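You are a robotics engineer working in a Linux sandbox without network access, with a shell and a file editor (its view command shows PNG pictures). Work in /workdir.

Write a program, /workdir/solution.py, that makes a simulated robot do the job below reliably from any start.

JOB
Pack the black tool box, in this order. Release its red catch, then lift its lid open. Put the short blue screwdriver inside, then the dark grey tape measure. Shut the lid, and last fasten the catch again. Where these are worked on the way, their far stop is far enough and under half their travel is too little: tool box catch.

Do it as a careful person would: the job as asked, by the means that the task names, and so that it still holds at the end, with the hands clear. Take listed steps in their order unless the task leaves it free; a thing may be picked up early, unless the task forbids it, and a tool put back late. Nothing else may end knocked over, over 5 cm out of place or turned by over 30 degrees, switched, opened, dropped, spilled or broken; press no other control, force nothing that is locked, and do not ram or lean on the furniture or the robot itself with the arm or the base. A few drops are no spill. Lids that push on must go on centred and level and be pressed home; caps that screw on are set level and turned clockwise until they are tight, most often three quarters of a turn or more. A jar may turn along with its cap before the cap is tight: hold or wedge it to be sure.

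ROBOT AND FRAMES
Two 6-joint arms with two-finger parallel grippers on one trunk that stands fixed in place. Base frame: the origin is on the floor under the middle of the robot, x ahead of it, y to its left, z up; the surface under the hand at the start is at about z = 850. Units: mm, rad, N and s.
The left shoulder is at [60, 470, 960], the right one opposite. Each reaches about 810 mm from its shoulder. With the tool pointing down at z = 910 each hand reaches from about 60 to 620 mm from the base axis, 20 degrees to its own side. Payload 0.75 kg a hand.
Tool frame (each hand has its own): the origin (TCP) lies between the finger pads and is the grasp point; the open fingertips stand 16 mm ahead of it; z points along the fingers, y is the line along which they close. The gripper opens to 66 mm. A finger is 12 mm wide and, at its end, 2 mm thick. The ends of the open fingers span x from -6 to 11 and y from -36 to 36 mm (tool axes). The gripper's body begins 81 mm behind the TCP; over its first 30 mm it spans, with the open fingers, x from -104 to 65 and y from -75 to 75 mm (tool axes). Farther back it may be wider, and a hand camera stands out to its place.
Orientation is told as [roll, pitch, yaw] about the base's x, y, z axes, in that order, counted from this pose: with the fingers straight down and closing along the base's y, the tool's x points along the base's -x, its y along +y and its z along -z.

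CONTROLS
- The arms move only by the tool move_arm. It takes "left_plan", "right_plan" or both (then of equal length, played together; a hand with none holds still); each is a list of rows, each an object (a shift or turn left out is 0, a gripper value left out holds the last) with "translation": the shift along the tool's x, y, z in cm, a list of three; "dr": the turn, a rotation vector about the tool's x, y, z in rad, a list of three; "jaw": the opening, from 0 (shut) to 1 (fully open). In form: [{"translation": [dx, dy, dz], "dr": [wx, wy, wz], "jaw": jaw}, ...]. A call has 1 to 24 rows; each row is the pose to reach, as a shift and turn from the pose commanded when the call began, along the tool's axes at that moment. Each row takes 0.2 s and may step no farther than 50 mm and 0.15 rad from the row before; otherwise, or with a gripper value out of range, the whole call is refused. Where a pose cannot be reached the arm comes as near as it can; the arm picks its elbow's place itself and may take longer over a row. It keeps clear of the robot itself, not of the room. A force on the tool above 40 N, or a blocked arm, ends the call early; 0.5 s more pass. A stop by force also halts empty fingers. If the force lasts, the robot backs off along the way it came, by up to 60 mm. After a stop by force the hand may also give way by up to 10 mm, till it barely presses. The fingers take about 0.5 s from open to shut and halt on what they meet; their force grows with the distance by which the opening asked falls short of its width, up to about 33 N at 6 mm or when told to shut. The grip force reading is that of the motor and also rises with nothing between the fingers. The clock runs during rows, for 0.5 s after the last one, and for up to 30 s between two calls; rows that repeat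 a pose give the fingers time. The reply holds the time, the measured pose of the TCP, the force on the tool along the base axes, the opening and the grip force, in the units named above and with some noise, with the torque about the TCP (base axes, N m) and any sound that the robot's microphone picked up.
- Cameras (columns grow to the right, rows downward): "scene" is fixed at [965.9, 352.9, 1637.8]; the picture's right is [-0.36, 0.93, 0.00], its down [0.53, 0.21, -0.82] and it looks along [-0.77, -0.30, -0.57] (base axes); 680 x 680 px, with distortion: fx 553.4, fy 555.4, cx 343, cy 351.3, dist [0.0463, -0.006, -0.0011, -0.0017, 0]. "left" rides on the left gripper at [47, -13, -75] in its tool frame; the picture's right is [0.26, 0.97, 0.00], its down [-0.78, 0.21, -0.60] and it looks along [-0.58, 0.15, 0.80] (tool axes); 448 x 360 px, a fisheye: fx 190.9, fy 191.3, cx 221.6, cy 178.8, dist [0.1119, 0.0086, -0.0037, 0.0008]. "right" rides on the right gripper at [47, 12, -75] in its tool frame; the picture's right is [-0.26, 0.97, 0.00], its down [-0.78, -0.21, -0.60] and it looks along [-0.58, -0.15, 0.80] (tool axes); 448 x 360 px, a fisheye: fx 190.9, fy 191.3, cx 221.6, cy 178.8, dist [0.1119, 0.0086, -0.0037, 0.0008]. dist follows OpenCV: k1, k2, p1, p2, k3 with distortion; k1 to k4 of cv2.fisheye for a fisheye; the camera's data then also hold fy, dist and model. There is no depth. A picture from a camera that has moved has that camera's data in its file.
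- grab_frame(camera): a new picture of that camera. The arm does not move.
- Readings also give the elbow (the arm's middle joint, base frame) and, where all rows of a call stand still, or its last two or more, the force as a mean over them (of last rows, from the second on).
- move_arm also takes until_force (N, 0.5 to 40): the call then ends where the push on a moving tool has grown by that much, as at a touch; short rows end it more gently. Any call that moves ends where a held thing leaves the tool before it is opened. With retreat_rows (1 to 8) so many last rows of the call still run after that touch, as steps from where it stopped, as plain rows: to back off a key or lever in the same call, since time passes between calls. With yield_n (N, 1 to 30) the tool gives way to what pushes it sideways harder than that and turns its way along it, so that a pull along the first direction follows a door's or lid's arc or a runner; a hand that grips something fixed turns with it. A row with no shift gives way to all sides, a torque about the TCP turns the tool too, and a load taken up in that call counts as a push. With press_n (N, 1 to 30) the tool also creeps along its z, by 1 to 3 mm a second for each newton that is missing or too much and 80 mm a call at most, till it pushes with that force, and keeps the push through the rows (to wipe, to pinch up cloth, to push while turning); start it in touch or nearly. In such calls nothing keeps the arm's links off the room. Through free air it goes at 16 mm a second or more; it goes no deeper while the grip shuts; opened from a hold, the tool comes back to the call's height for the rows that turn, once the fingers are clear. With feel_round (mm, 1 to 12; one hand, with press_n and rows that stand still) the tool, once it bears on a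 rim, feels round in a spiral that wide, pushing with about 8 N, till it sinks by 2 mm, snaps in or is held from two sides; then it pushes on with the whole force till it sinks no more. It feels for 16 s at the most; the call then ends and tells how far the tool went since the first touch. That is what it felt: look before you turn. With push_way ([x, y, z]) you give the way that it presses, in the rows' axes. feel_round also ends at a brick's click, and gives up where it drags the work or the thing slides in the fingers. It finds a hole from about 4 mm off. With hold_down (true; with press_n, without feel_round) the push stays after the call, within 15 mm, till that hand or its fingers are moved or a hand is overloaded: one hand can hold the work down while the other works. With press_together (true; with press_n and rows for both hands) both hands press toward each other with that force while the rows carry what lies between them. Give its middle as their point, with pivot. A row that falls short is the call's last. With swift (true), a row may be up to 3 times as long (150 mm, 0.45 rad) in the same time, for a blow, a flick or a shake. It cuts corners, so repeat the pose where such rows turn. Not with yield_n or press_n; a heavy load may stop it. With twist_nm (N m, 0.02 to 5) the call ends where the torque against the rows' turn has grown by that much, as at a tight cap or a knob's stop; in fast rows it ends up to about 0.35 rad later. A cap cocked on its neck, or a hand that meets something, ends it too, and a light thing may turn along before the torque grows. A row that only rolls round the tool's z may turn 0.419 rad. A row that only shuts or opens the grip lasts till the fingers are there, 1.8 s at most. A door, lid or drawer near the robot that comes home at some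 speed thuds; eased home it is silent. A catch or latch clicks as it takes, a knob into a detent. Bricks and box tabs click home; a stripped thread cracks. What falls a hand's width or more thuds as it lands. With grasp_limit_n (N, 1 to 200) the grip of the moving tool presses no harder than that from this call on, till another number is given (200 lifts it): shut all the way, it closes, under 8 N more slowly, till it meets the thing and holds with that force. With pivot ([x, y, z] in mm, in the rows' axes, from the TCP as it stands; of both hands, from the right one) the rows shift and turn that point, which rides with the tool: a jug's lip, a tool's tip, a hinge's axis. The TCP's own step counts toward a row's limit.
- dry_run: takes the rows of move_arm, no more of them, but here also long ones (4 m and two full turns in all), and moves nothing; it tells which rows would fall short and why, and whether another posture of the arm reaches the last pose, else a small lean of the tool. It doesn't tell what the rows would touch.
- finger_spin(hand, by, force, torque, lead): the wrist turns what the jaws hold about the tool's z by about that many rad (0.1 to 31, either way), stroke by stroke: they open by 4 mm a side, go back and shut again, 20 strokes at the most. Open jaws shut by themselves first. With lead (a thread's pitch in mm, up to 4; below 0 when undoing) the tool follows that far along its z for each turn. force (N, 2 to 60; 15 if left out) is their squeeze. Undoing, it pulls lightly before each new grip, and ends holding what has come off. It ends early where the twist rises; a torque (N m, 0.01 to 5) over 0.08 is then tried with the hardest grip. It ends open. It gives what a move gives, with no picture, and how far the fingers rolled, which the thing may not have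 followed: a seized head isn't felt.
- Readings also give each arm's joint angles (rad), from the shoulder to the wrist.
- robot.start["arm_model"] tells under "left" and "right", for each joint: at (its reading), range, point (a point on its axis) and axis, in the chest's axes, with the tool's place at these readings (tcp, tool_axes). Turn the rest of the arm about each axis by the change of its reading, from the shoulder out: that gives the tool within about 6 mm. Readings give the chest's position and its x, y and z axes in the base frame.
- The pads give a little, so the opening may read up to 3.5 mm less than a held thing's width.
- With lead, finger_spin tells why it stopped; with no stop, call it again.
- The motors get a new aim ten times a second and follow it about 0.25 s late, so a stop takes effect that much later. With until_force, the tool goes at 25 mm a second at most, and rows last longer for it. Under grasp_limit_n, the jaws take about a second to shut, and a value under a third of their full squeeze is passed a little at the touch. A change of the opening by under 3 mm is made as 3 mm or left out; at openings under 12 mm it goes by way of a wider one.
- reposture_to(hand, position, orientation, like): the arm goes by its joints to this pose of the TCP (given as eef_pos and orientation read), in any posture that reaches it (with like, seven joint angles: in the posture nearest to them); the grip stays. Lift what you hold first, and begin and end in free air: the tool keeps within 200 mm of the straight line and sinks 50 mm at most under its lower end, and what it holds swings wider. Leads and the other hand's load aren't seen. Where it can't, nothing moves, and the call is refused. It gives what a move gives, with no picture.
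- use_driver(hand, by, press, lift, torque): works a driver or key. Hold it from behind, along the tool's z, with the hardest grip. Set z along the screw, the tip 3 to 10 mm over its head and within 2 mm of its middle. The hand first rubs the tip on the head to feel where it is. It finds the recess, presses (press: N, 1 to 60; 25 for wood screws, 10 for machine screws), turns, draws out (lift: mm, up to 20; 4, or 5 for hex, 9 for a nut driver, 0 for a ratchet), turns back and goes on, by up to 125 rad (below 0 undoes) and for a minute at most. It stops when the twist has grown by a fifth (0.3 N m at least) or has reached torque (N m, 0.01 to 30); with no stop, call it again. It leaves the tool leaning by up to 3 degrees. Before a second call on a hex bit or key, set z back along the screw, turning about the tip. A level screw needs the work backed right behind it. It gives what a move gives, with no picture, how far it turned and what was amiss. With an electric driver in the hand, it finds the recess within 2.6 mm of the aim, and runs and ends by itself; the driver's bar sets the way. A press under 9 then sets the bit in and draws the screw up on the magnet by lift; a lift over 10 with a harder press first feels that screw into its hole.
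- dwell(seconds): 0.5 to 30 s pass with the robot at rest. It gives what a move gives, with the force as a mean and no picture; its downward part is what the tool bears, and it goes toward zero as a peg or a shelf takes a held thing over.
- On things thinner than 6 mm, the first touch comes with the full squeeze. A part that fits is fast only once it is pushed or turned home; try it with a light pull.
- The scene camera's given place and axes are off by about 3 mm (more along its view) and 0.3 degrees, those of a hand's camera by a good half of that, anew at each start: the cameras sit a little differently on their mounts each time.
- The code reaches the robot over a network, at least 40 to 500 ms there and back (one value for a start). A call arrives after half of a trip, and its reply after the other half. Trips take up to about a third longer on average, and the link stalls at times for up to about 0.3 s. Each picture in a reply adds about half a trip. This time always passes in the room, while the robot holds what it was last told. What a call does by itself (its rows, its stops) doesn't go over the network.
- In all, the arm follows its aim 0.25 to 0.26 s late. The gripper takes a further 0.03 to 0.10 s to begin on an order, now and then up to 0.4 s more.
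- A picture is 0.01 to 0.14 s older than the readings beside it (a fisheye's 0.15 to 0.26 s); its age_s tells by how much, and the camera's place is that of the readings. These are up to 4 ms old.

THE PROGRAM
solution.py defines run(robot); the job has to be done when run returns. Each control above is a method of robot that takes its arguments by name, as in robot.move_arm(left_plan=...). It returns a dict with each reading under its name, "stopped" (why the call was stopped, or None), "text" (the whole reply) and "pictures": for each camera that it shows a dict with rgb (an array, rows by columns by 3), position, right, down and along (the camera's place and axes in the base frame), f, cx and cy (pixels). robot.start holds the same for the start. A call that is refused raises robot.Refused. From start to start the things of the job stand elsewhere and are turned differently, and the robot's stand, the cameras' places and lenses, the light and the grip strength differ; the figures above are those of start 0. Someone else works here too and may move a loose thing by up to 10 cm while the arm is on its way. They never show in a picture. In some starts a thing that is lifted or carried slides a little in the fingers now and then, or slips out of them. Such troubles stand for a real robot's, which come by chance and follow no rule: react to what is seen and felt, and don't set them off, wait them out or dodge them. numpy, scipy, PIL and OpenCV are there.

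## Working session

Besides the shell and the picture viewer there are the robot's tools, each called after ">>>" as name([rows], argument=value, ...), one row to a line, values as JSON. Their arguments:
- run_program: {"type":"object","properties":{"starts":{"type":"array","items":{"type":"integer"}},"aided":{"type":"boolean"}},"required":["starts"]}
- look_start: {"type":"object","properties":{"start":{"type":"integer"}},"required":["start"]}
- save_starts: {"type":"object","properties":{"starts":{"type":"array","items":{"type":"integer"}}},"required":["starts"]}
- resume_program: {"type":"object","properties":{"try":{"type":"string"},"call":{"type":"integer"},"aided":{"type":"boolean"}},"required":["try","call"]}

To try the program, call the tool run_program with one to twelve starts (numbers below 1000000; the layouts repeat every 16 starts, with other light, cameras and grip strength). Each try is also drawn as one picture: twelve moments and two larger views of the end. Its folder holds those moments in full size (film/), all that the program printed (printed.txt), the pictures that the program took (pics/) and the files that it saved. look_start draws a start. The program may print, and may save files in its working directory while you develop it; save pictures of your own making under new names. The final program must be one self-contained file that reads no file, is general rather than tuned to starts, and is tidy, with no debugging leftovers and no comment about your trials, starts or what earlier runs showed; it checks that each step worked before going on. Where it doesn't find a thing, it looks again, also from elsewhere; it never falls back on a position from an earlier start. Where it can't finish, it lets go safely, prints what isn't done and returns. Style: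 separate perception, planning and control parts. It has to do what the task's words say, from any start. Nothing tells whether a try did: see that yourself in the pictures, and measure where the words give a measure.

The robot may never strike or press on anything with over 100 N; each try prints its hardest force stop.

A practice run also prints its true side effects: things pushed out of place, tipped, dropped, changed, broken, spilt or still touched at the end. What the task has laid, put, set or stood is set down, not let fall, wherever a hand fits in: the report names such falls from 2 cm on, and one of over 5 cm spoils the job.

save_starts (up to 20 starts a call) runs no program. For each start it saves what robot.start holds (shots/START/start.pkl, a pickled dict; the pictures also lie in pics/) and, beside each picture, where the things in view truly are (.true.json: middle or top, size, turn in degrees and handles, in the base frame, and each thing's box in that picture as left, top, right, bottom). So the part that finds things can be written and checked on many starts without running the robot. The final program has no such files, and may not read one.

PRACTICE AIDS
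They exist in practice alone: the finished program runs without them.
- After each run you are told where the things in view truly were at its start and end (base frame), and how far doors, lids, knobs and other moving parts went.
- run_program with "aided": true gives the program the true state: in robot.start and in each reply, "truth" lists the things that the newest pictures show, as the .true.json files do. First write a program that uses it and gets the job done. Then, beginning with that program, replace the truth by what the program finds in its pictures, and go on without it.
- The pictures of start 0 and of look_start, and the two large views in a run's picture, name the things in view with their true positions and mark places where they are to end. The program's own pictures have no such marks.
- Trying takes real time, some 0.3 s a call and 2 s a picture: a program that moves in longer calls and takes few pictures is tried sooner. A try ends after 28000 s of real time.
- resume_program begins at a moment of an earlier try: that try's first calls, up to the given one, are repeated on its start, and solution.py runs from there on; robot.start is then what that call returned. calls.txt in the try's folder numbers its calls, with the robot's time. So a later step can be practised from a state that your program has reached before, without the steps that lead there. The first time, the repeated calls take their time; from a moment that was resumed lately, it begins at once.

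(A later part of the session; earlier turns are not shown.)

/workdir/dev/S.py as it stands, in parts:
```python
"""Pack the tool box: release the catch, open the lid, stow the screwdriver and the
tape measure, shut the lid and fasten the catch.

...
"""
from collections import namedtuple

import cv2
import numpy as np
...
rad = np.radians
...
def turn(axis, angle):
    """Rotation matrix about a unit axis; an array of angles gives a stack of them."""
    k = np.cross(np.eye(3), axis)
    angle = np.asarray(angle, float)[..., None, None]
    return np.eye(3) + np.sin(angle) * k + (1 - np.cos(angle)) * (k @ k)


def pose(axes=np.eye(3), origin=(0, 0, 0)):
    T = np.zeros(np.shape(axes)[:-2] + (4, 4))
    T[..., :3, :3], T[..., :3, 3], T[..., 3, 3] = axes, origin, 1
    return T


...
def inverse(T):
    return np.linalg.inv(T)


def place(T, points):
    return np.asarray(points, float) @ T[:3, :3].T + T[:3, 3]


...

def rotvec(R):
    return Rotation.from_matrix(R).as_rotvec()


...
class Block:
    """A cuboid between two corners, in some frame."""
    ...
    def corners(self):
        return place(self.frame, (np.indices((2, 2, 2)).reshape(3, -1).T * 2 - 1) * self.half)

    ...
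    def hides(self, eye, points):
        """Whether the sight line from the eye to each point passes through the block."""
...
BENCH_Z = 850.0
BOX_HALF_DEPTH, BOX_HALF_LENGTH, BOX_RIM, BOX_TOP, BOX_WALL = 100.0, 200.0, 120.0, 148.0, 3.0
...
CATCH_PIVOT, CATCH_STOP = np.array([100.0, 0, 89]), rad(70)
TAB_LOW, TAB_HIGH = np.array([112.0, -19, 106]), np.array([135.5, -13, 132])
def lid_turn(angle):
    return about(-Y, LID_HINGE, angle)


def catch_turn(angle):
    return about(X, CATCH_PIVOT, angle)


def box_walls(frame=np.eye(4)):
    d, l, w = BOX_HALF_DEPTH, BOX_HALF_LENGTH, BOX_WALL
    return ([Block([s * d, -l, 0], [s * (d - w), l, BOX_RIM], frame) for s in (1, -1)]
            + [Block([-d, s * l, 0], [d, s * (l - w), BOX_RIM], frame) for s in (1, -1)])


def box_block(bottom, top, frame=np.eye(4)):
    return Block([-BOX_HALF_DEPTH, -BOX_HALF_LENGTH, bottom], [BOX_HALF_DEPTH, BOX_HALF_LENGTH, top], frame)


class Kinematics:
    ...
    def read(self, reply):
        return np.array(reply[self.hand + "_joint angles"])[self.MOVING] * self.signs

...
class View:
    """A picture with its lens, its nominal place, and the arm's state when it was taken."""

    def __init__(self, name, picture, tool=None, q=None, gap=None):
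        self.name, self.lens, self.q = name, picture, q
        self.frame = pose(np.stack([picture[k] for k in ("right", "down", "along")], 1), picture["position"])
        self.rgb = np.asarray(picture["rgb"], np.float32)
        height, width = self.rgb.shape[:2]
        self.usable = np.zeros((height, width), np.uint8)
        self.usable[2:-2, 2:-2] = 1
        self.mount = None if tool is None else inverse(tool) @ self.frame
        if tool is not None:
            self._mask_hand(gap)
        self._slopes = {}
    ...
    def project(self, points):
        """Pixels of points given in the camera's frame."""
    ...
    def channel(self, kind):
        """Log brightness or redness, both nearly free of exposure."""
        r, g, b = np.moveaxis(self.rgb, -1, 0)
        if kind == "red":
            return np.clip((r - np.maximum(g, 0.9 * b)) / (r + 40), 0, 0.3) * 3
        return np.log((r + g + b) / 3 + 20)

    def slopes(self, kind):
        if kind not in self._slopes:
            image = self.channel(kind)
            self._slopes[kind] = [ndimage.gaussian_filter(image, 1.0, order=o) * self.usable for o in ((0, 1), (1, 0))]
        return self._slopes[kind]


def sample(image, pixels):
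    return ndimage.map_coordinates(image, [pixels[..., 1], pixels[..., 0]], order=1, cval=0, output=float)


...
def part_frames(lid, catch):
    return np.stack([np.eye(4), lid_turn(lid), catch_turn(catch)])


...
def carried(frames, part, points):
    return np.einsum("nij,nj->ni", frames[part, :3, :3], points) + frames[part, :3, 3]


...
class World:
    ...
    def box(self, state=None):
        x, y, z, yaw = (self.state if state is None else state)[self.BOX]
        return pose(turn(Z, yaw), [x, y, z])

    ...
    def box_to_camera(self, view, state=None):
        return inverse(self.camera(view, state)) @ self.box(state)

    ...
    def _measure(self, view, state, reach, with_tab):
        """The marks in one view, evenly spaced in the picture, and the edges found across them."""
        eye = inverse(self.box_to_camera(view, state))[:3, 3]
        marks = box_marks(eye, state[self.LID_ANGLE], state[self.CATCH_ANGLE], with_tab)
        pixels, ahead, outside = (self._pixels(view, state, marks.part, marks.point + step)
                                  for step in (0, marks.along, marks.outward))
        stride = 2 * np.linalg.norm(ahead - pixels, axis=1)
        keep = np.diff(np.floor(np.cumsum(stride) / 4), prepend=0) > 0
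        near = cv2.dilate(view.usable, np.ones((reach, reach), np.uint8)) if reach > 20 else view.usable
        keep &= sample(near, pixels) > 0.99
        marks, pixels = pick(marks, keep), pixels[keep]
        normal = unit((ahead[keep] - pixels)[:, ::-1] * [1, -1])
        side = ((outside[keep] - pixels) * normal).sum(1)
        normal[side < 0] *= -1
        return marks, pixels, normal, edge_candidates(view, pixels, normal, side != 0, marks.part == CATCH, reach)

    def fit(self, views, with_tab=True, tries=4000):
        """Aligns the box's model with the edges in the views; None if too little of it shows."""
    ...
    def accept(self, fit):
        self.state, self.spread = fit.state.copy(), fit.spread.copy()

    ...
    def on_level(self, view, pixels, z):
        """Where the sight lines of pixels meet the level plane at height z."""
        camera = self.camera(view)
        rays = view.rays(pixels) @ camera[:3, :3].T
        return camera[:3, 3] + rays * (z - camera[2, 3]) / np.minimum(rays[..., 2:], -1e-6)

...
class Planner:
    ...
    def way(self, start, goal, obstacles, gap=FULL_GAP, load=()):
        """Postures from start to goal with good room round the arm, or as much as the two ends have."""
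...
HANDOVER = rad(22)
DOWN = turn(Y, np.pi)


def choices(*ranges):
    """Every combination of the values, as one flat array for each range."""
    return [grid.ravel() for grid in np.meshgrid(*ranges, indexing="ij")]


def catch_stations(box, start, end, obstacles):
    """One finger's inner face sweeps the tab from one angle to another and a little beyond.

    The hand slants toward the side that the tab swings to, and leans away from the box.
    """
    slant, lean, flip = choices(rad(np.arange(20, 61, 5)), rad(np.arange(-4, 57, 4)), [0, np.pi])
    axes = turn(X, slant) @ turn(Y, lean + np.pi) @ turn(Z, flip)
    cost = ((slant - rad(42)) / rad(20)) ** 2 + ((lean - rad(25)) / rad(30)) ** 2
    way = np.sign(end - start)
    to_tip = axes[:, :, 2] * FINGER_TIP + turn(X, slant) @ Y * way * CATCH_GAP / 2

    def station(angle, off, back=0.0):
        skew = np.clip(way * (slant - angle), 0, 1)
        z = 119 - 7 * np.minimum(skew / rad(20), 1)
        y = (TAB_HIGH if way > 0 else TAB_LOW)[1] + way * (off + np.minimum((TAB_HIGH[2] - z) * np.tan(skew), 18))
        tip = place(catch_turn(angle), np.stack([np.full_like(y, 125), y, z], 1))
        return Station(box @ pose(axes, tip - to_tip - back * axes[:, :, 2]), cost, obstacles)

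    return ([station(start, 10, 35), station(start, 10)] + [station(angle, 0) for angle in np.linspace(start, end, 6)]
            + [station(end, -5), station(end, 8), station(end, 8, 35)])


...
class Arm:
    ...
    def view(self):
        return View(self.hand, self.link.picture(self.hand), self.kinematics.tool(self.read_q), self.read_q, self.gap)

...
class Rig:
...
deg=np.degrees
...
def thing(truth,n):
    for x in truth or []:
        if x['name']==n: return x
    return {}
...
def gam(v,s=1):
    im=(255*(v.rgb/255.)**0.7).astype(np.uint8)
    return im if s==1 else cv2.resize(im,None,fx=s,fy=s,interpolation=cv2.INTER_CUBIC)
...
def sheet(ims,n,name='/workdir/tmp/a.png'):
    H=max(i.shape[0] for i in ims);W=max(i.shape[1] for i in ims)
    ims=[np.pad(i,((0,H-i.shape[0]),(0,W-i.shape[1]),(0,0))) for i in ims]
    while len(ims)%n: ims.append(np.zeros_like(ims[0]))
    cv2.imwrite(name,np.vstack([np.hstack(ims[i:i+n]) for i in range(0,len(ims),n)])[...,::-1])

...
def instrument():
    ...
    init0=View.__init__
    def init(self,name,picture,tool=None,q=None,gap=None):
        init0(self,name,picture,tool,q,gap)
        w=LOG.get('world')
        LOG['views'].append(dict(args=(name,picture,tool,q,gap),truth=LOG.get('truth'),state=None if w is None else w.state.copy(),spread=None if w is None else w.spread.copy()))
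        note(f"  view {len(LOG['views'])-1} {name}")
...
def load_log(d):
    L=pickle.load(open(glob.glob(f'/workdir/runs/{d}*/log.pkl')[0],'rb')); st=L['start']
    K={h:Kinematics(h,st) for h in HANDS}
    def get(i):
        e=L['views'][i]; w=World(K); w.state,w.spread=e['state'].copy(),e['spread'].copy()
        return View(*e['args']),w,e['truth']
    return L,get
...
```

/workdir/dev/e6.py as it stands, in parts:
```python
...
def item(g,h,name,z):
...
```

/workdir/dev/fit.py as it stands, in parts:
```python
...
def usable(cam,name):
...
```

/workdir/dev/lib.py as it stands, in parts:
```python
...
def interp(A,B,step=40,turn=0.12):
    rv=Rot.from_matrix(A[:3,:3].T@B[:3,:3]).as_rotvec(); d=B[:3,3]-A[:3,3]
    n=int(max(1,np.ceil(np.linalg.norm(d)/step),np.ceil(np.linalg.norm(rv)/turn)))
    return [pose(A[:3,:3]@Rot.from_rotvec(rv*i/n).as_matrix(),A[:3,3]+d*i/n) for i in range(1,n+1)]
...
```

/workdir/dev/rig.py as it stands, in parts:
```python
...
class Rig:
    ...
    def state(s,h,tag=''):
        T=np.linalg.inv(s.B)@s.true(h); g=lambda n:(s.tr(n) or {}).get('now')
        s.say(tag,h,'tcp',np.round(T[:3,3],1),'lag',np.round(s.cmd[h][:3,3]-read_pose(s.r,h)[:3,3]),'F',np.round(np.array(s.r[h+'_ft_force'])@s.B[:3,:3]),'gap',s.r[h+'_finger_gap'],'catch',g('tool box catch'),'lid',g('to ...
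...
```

View /workdir/tmp/a.png

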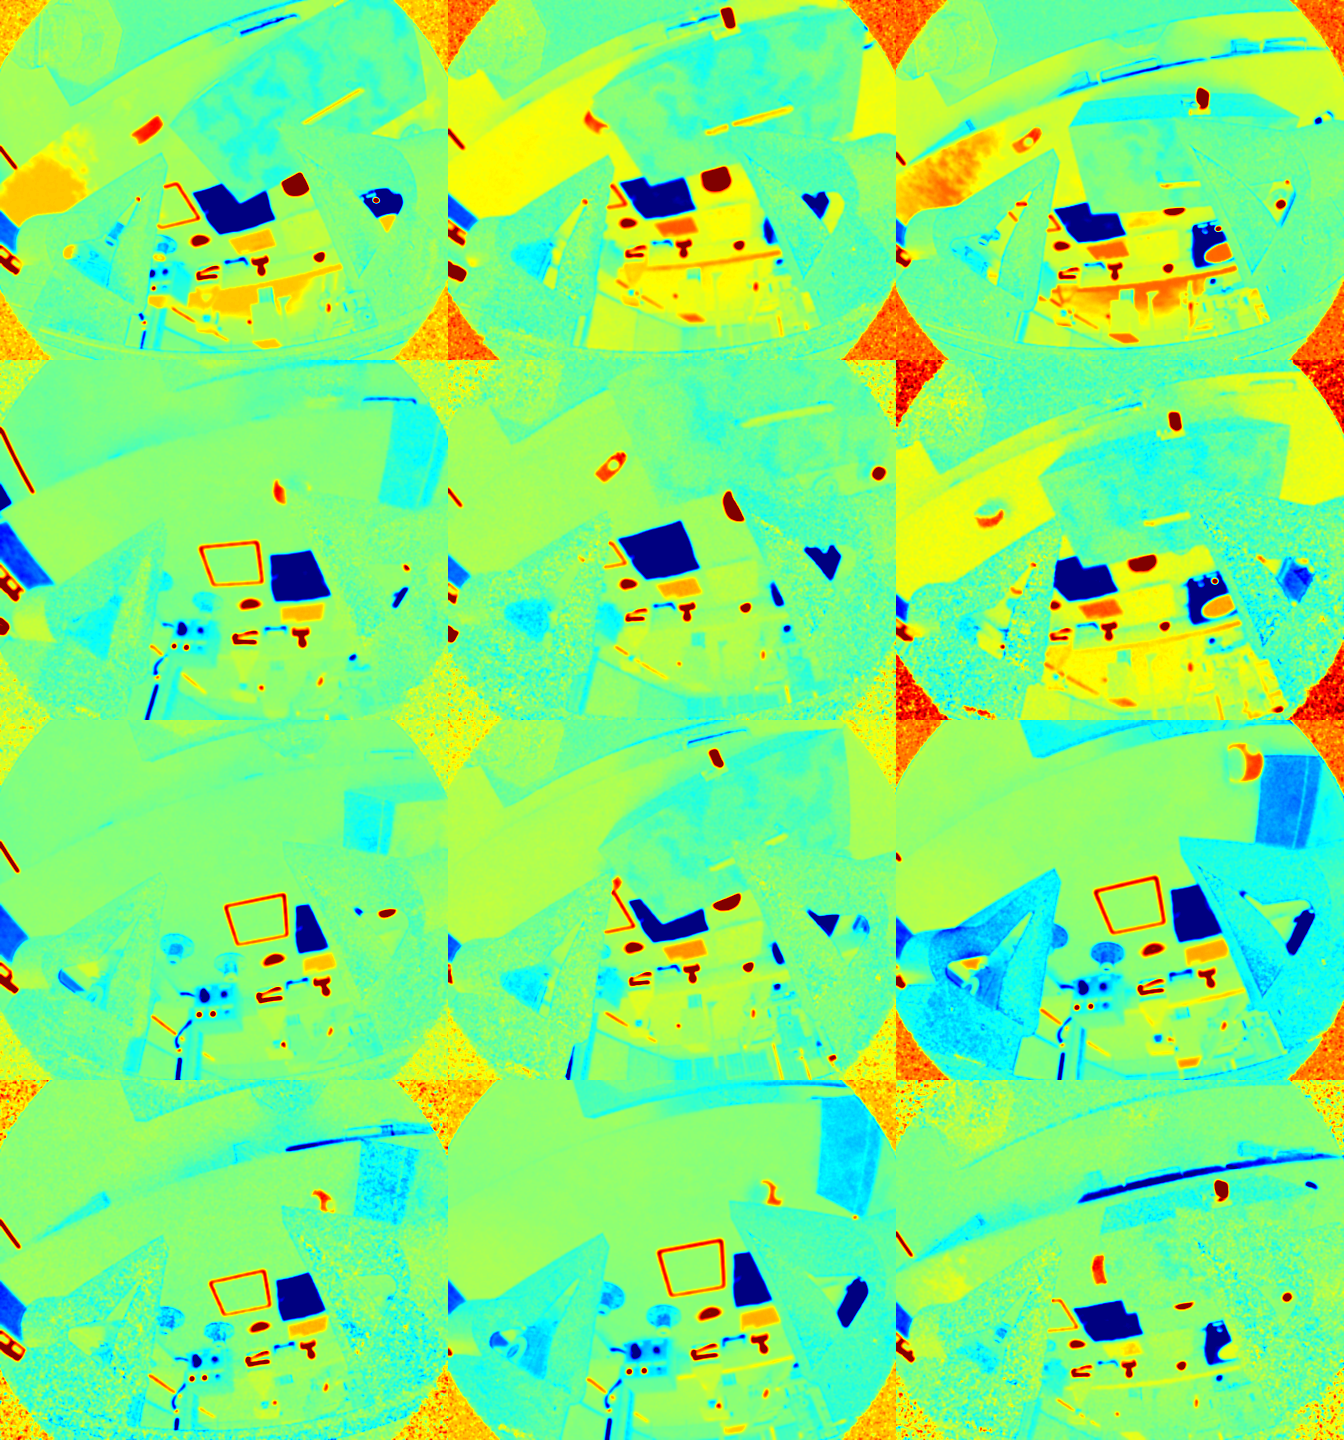

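```bash
cd /workdir/dev; python3 - <<'E'
s=open('p2a_camera.py').read()
s=s.replace('''    """A picture with its lens, its nominal place, and the arm's state when it was taken."""

    def __init__(self, name, picture, tool=None, q=None, gap=None):
        self.name, self.lens, self.q = name, picture, q
''','''    """A picture with its lens and nominal place, the state of the arm that carries the camera,
    and blocks that stand for the arms in the way."""

    def __init__(self, name, picture, screens=(), tool=None, q=None, gap=None):
        self.name, self.lens, self.screens, self.q = name, picture, screens, q
''')
s=s.replace('''def sample(image''','''    @cached_property
    def colours(self):
        """How far each pixel looks blue, olive, red and dark, from 0 to 1, with the colour cast taken out."""
        smooth = ndimage.gaussian_filter(self.rgb, (0.6, 0.6, 0))
        grey, warmth = smooth.mean(2), np.log((smooth[..., 0] + 10) / (smooth[..., 2] + 10))
        clipped = smooth.max(2) > 240
        sound = (grey > 12) & ~clipped
        low, high, bench = np.percentile(grey[sound], [30, 70, 85])
        neutrals = [sound & (grey <= low), sound & (grey >= high)]
        warmth -= np.interp(grey, [np.median(grey[n]) for n in neutrals], [np.median(warmth[n]) for n in neutrals])
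        return {"blue": ramp(warmth, -0.18, -0.36), "red": ramp(self.channel("red"), 0.15, 0.55),
                "olive": ramp(warmth, 0.06, 0.15) * ramp(warmth, 0.6, 0.45) * ramp(grey, 190, 160),
                "dark": ramp(grey / max(bench, 160), 0.75, 0.55)}


def ramp(values, none, full):
    return np.clip((values - none) / (full - none), 0, 1)


def sample(image''').replace("        return self._slopes[kind]\n\n\n    @cached","        return self._slopes[kind]\n\n    @cached")
open('p2a_camera.py','w').write(s)
s=open('p1_geometry.py').read()
s=s.replace("from collections import namedtuple\n","from collections import namedtuple\nfrom functools import cached_property\n")
open('p1_geometry.py','w').write(s)
s=open('p2b_world.py').read()
s=s.replace('''        keep &= sample(near, pixels) > 0.99
''','''        keep &= sample(near, pixels) > 0.99
        points = carried(self.box(state) @ part_frames(state[self.LID_ANGLE], state[self.CATCH_ANGLE]), marks.part, marks.point)
        for screen in view.screens:
            keep &= ~screen.hides(view.frame[:3, 3], points)
''')
open('p2b_world.py','w').write(s)
E
cat > p2c_things.py <<'E'
# ======================================================================================
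# Perception: the loose things and the catch, by laying painted models over the picture
# ======================================================================================

Part = namedtuple("Part", "points paint")
Shape = namedtuple("Shape", "parts width grips grip_costs")
Item = namedtuple("Item", "name hand colour shapes")
Sighting = namedtuple("Sighting", "frame shape quality visible")


def ring(count=12):
    angles = np.arange(count) * 2 * np.pi / count
    return np.stack([np.cos(angles), np.sin(angles)], 1)


def turned_part(profile, height, paint):
    """A body of revolution round a level axis along x, from its (x, radius) profile."""
    return Part(np.array([[x, r * c, height + r * s] for x, r in profile for c, s in ring()]), paint)


def slab_part(outline, faces, paint):
    """An upright slab from its (x, z) outline and the y of its two faces."""
    return Part(np.array([[x, y, z] for x, z in outline for y in faces]), paint)


def choices(*ranges):
    """Every combination of the values, as one flat array for each range."""
    return [grid.ravel() for grid in np.meshgrid(*ranges, indexing="ij")]


def screwdriver():
    """Its frame lies on the ground under the handle's thickest part, with x toward the tip."""
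    axis = 16.5
    parts = [turned_part([(-20, 7), (-17, 13), (-12, 16.5)], axis, "blue"),
             turned_part([(-12, 16.7), (8, 16.7), (21, 13)], axis, "rubber"),
             turned_part([(21, 12.5), (33, 12.5)], axis, "blue"), turned_part([(60, 2.5), (73, 2)], axis, "tip")]
    roll, pitch, flip = choices(rad([0, -12, 12, -24, 24]), rad([0, -20, 20]), [0, np.pi])
    grips = pose(turn(X, roll) @ turn(Y, pitch) @ turn(Z, flip) @ DOWN, [0, 0, axis])
    grips[:, :3, 3] -= grips[:, :3, 2] * (4.5 + 17 * np.abs(roll))[:, None]
    costs = (roll / rad(14)) ** 2 + (pitch / rad(25)) ** 2
    return Item("screwdriver", "left", "blue", [Shape(parts, 33.0, grips, costs)])


def tape_measure():
    """Its frame lies on the ground under its middle; it stands on edge or lies on either face."""
    outline = np.vstack([ring(20) * 33.5 + [-2, 33.5], [[35, 0], [35, 22], [-16, 0]]])
    label = ring() * 24 + [-2, 33.5]
    parts = [slab_part(outline, (-14.5, 14.5), "olive"), slab_part(label, (-16, -15), "bright"),
             slab_part(label, (15, 16), "bright"), slab_part([(12, 66), (15, 68), (29, 54), (27, 51)], (-8, 8), "bright")]
    pitch, height, flip = choices(rad([0, -15, 15, -30, 30]), [42, 52], [0, np.pi])
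    grips = pose(turn(Y, pitch) @ turn(Z, flip) @ DOWN, height[:, None] * Z)
    shapes = [Shape(parts, 32.0, grips, (pitch / rad(25)) ** 2 + (height - 42) / 20)]
    for side in (1, -1):
        laid = pose(turn(X, side * np.pi / 2), [0, side * 33.5, 16])
        along, flip = choices([-14], [0, np.pi])
        grips = pose(turn(Z, flip) @ DOWN, along[:, None] * X + 21 * Z)
        shapes.append(Shape([Part(place(laid, part.points), part.paint) for part in parts], 61.0, grips, 0 * along))
    return Item("tape measure", "right", "olive", shapes)


def shape_points(shape):
    return np.vstack([part.points for part in shape.parts])


class Canvas:
    """Scores painted models against one view: each paint earns where the picture bears it out."""

    def __init__(self, view, camera, colour, hidden=None):
        self.view, self.to_camera, seen = view, inverse(camera), view.colours
        own, dark = seen[colour], seen["dark"]
        gains = {"none": (0, 0 * own), "surround": (0, -own), colour: (1, 2 * own - 1), "bright": (0.2, 0.2 - own),
                 "rubber": (0.3, 0.6 * dark - 0.3 - own), "tip": (0.5, dark - ndimage.uniform_filter(dark, 15))}
        self.usable = view.usable > 0 if hidden is None else (view.usable > 0) & ~hidden
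        self.index = {paint: k for k, paint in enumerate(gains)}
        self.most = np.array([most for most, _ in gains.values()])
        self.gains = np.stack([gain * self.usable for _, gain in gains.values()], -1)

    def score(self, parts, frame):
        """What the model earns, the most that its visible part could earn, and the most of the whole."""
        seen = [place(self.to_camera @ frame, part.points) for part in parts]
        hulls = np.split(self.view.project(np.vstack(seen)), np.cumsum([len(points) for points in seen])[:-1])
        border = 4 * self.view.lens["f"] / np.linalg.norm(seen[0].mean(0))
        low, high = np.floor(np.vstack(hulls).min(0) - border).astype(int), np.ceil(np.vstack(hulls).max(0) + border).astype(int)
        first, last = np.maximum(low, 0), np.minimum(high, self.usable.shape[::-1])
        if (last <= first).any() or (high - low).max() > 500:
            return 0.0, 0.0, 1.0
        paints = np.zeros((high - low)[::-1], np.uint8)
        hulls = [cv2.convexHull(np.round((hull - low) * 16).astype(np.int32)) for hull in hulls]
        cv2.polylines(paints, hulls, True, self.index["surround"], int(2 * border) + 1, shift=4)
        for k in np.argsort([-np.linalg.norm(points.mean(0)) for points in seen]):
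            cv2.fillConvexPoly(paints, hulls[k], self.index[parts[k].paint], shift=4)
        window = np.s_[first[1]:last[1], first[0]:last[0]]
        inside = paints[first[1] - low[1]:last[1] - low[1], first[0] - low[0]:last[0] - low[0]]
        earned = np.take_along_axis(self.gains[window], inside[..., None], 2).sum()
        return earned, self.most[inside][self.usable[window]].sum(), self.most[paints].sum()


def ground_frame(x, y, yaw):
    return pose(turn(Z, yaw), [x, y, BENCH_Z])


def climb(score, start):
    """Pattern search over x, y and yaw."""
    best, value, steps = start, score(start), np.diag([6, 6, rad(10)])
    for _ in range(40):
        tried = [best + step for step in (*steps, *-steps)]
        values = [score(t) for t in tried]
        if max(values) > value:
            best, value = tried[np.argmax(values)], max(values)
        elif steps[0, 0] < 1:
            break
        else:
            steps = steps / 2
    return value, best


def hidden_by_box(world, view, height):
    """The pixels whose sight lines meet the box or an arm before they sink to a height."""
    rows, cols = np.indices(view.usable.shape)[:, ::4, ::4]
    points = world.on_level(view, np.stack([cols, rows], -1) + 1.5, BENCH_Z + height)
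    blocks = [*box_walls(world.box()), box_block(BOX_RIM, BOX_TOP, world.box() @ lid_turn(world.lid)), *view.screens]
    hidden = np.any([block.hides(world.camera(view)[:3, 3], points) for block in blocks], 0)
    return hidden.repeat(4, 0).repeat(4, 1)[:view.usable.shape[0], :view.usable.shape[1]]


def sightings(world, view, item):
    """Every place on the bench or in the box where the item's model fits the view, the best first."""
    camera, height = world.camera(view), shape_points(item.shapes[0])[:, 2].max() / 2
    canvas = Canvas(view, camera, item.colour, hidden_by_box(world, view, height))
    labels, count = ndimage.label((view.colours[item.colour] > 0.5) & canvas.usable)
    found = []
    for label in 1 + np.flatnonzero(np.bincount(labels.ravel())[1:] > 8):
        pixels = np.argwhere(labels == label)[:, ::-1]
        spot = world.on_level(view, pixels.mean(0), BENCH_Z + height)
        area = len(pixels) * (np.linalg.norm(spot - camera[:3, 3]) / view.lens["f"]) ** 2
        if not (50 < area < 9000 and 120 < spot[0] < 720 and abs(spot[1]) < 750):
            continue
        for shape in item.shapes:
            def score(at):
                return canvas.score(shape.parts, ground_frame(*at))[0]

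            anchors = [part.points.mean(0) for part in shape.parts if part.paint == item.colour]
            starts = [np.r_[(spot - turn(Z, yaw) @ anchor)[:2], yaw] for anchor in anchors for yaw in rad(np.arange(0, 360, 20))]
            at = max((climb(score, start) for start in sorted(starts, key=score)[-3:]), key=lambda c: c[0])[1]
            earned, visible, whole = canvas.score(shape.parts, ground_frame(*at))
            found.append(Sighting(ground_frame(*at), shape, earned / max(visible, 1), visible / whole))
    return sorted(found, key=lambda s: -s.quality * np.sqrt(s.visible))


def catch_angle(world, view):
    """The catch's angle by its red tab; None if the view doesn't show it."""
    canvas, tab = Canvas(view, world.camera(view), "red"), [Part(Block(TAB_LOW, TAB_HIGH).corners(), "red")]
    angles = np.arange(-rad(8), CATCH_STOP + rad(8), rad(1))
    scores = np.array([canvas.score(tab, world.box() @ catch_turn(angle)) for angle in angles])
    best = scores[:, 0].argmax()
    earned, visible, whole = scores[best]
    return angles[best] if earned > 0.3 * visible and visible > 0.4 * whole else None


E
python3 - <<'E'
s=open('/workdir/dev/p1_geometry.py').read()
s=s.replace('''def rotvec(R):''','''DOWN = turn(Y, np.pi)


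def rotvec(R):''')
open('/workdir/dev/p1_geometry.py','w').write(s)
s=open('/workdir/dev/p3b_strokes.py').read()
s=s.replace("\nDOWN = turn(Y, np.pi)","")
s=s[:s.index("def choices")]+s[s.index("def catch_stations"):]
open('/workdir/dev/p3b_strokes.py','w').write(s)
s=open('/workdir/dev/devutil.py').read()
s=s.replace("def init(self,name,picture,tool=None,q=None,gap=None):\n        init0(self,name,picture,tool,q,gap)","def init(self,name,picture,screens=(),tool=None,q=None,gap=None):\n        init0(self,name,picture,screens,tool,q,gap)")
s=s.replace("args=(name,picture,tool,q,gap)","args=(name,picture,tool,q,gap),screens=[(b.frame,b.half) for b in screens]")
s=s.replace("return View(*e['args']),w,e['truth']","a=e['args']; return View(a[0],a[1],[Block(-h,h,f) for f,h in e.get('screens',[])],*a[2:]),w,e['truth']")
open('/workdir/dev/devutil.py','w').write(s)
E
./build.sh; cat > t.py <<'E'
from S import *
L,get=load_log('008_start0')
for i in (16,17,18,19,20,22,24,25,26,27,28,29):
    v,w,t=get(i)
    for it,n in ((screwdriver(),'stubby screwdriver'),(tape_measure(),'tape measure')):
        t0=time.time(); r=sightings(w,v,it); x=thing(t,n)
        print(i,v.name,n[:4],x.get('handles',[x.get('centre')])[0],x.get('yaw'),f'{time.time()-t0:.1f}s',[(s.frame[:2,3].round().tolist(),round(deg(np.arctan2(s.frame[1,0],s.frame[0,0]))),int(s.shape.width),round(float(s.quality),2),round(float(s.visible),2)) for s in r[:3]])
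for d,l in (('008_start0',range(len(L['views']))),('007',range(20))):
    L=pickle.load(open(glob.glob(f'/workdir/runs/{d}*/log.pkl')[0],'rb')); L,get=load_log(d); o=[]
    for i in l:
        v,w,t=get(i); a=catch_angle(w,v); o.append((i,v.name[0],thing(t,'tool box catch').get('now'),a and round(deg(a))))
    print(o)
E
python3 t.py
```

```text
16 left stub [293.0, 321.0, 866.0] 138.0 0.2s [([292.0, 319.0], 135, 33, 0.55, 1.0), ([290.0, 318.0], 134, 33, 0.51, 1.0)]
16 left tape [317.0, -409.0, 883.0] -82.0 0.7s [([576.0, -102.0], -170, 61, 0.11, 0.34), ([567.0, -102.0], 75, 61, 0.07, 0.33), ([537.0, -99.0], -59, 32, 0.02, 0.7)]
17 scene stub [293.0, 321.0, 866.0] 138.0 0.4s [([298.0, 320.0], 135, 33, 0.44, 1.0), ([288.0, 330.0], -40, 33, 0.36, 1.0)]
17 scene tape [317.0, -409.0, 883.0] -82.0 3.1s [([308.0, -414.0], -100, 32, 0.36, 0.99), ([277.0, -398.0], -70, 61, 0.04, 0.54), ([330.0, -346.0], -79, 61, -0.08, 0.21)]
18 left stub [293.0, 321.0, 866.0] 138.0 0.3s [([291.0, 322.0], 136, 33, 0.64, 1.0), ([290.0, 322.0], 136, 33, 0.63, 1.0), ([658.0, -244.0], -50, 33, 0.38, 1.0)]
18 left tape [317.0, -409.0, 883.0] -82.0 1.5s [([481.0, -69.0], 120, 61, 0.28, 0.02), ([506.0, -119.0], 120, 32, 0.0, 0.0), ([501.0, -116.0], 140, 61, -0.09, 0.05)]
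19 left stub [361.0, 348.0, 866.0] 128.0 0.3s [([356.0, 346.0], 132, 33, 0.54, 0.75), ([357.0, 347.0], 135, 33, 0.54, 0.72), ([648.0, -282.0], 110, 33, 0.27, 0.28)]
19 left tape [317.0, -409.0, 883.0] -82.0 1.7s [([413.0, 362.0], -40, 61, 1.0, 0.0), ([403.0, 372.0], -110, 32, 0.0, 0.0), ([424.0, 363.0], 60, 61, 0.0, 0.0)]
20 left stub [361.0, 348.0, 866.0] 128.0 0.0s []
20 left tape [317.0, -409.0, 883.0] -82.0 0.5s [([548.0, 334.0], -60, 61, 1.0, 0.01), ([695.0, 218.0], -20, 32, -0.33, 0.21), ([707.0, 284.0], 150, 61, -0.65, 0.09)]
22 left stub [361.0, 348.0, 866.0] 128.0 0.1s [([688.0, -236.0], -52, 33, 0.47, 0.77)]
22 left tape [317.0, -409.0, 883.0] -82.0 0.7s [([492.0, -147.0], -40, 32, 0.0, 0.0), ([520.0, -146.0], 160, 61, -0.1, 0.15), ([518.0, -144.0], -170, 61, -0.14, 0.15)]
24 left stub [361.0, 348.0, 866.0] 128.0 0.1s [([686.0, -219.0], -70, 33, 0.59, 0.59)]
24 left tape [317.0, -409.0, 883.0] -82.0 0.8s [([589.0, -197.0], 126, 61, 0.17, 0.11), ([596.0, -199.0], 35, 61, 0.07, 0.12), ([599.0, -207.0], -30, 32, 0.0, 0.0)]
25 right stub [361.0, 348.0, 866.0] 128.0 0.1s [([638.0, -363.0], -90, 33, 0.32, 0.5)]
25 right tape [317.0, -409.0, 883.0] -82.0 0.5s [([312.0, -412.0], -75, 32, 0.56, 1.0), ([758.0, -492.0], -130, 61, 0.3, 1.0), ([752.0, -473.0], -173, 61, 0.22, 1.0)]
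26 scene stub [361.0, 348.0, 866.0] 128.0 0.3s [([365.0, 347.0], 127, 33, 0.56, 1.0), ([360.0, 360.0], -58, 33, 0.35, 1.0)]
26 scene tape [317.0, -409.0, 883.0] -82.0 2.2s [([308.0, -414.0], -100, 32, 0.37, 0.99), ([276.0, -403.0], -67, 61, 0.01, 0.61), ([540.0, -445.0], -10, 32, -0.09, 0.66)]
27 right stub [361.0, 348.0, 866.0] 128.0 0.1s [([579.0, -351.0], 30, 33, 0.53, 0.51)]
27 right tape [317.0, -409.0, 883.0] -82.0 0.2s [([316.0, -410.0], -85, 32, 0.71, 1.0), ([284.0, -416.0], 62, 61, -0.07, 1.0), ([337.0, -404.0], 115, 61, -0.11, 1.0)]
28 right stub [361.0, 348.0, 866.0] 128.0 0.1s [([553.0, -384.0], 15, 33, 0.73, 0.48)]
28 right tape [317.0, -409.0, 883.0] -82.0 0.5s [([316.0, -409.0], -83, 32, 0.66, 1.0), ([143.0, -672.0], -51, 61, 0.23, 0.02), ([132.0, -675.0], 60, 61, 0.0, 0.0)]
29 right stub [361.0, 348.0, 866.0] 128.0 0.0s []
29 right tape [317.0, -409.0, 883.0] -82.0 0.9s [([317.0, -408.0], -72, 32, 0.75, 0.98), ([278.0, -447.0], 110, 61, 0.4, 0.65), ([304.0, -431.0], 60, 61, 0.18, 0.86)]
[(0, 's', 0.0, None), (1, 'l', 0.0, None), (2, 'l', 0.0, None), (3, 'r', 0.0, None), (4, 'r', 0.0, None), (5, 'r', 0.0, None), (6, 'r', 0.0, -5), (7, 'r', 70.0, 77), (8, 'l', 70.0, None), (9, 's', 70.0, 65), (10, 'r', 70.0, None), (11, 'r', 70.0, 71), (12, 'r', 70.0, 71), (13, 'r', 70.0, None), (14, 'r', 70.0, None), (15, 's', 70.0, 62), (16, 'l', 70.0, None), (17, 's', 70.0, 62), (18, 'l', 70.0, None), (19, 'l', 70.0, None), (20, 'l', 70.0, None), (21, 'l', 70.0, None), (22, 'l', 70.0, None), (23, 'l', 70.0, None), (24, 'l', 70.0, None), (25, 'r', 70.0, None), (26, 's', 70.0, 62), (27, 'r', 70.0, None), (28, 'r', 70.0, None), (29, 'r', 70.0, None), (30, 'r', 70.0, None)]
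[(0, 's', 0.0, None), (1, 'l', 0.0, None), (2, 'l', 0.0, None), (3, 'l', 0.0, 2), (4, 'l', 0.0, None), (5, 'l', 0.0, -1), (6, 'l', 70.0, 68), (7, 'l', 70.0, 69), (8, 'l', 70.0, 69), (9, 'l', 70.0, 69), (10, 'l', -0.0, -6), (11, 'l', 0.0, -6), (12, 'l', 0.0, -7), (13, 'l', 0.0, -2), (14, 'l', 70.0, 68), (15, 'l', 70.0, 68), (16, 'l', 70.0, None), (17, 'l', 70.0, None), (18, 's', 70.0, 68), (19, 'l', 70.0, None)]
```

```bash
cd /workdir/dev; cat > t.py <<'E'
from S import *
ims=[]
for d,l in (('007',(3,4,5,7,9,10,11,12)),('008_start0',(6,7,11)),('008_start11',(5,))):
    L,get=load_log(d)
    for i in l:
        v,w,t=get(i); a=thing(t,'tool box catch').get('now') or 0
        f=w.fit([v],False)
        if f and f.share>.55: w.accept(f)
        c=v.project(place(w.box_to_camera(v)@catch_turn(rad(a)),Block(TAB_LOW,TAB_HIGH).corners())); m=c.mean(0); s=3
        M=np.array([[s,0,165-s*m[0]],[0,s,165-s*m[1]]]); im=cv2.warpAffine(gam(v),M,(330,330),flags=cv2.INTER_CUBIC)
        h=cv2.convexHull(np.round((c-m)*s+165).astype(np.int32)); cv2.polylines(im,[h],True,(0,255,0),1)
        e=catch_angle(w,v); cv2.putText(im,f'{d} {i} {a} {e and round(deg(e))}',(5,20),0,.55,(255,255,0),2); ims.append(im)
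sheet(ims,4)
E
python3 t.py
```

```text
(no output)
```

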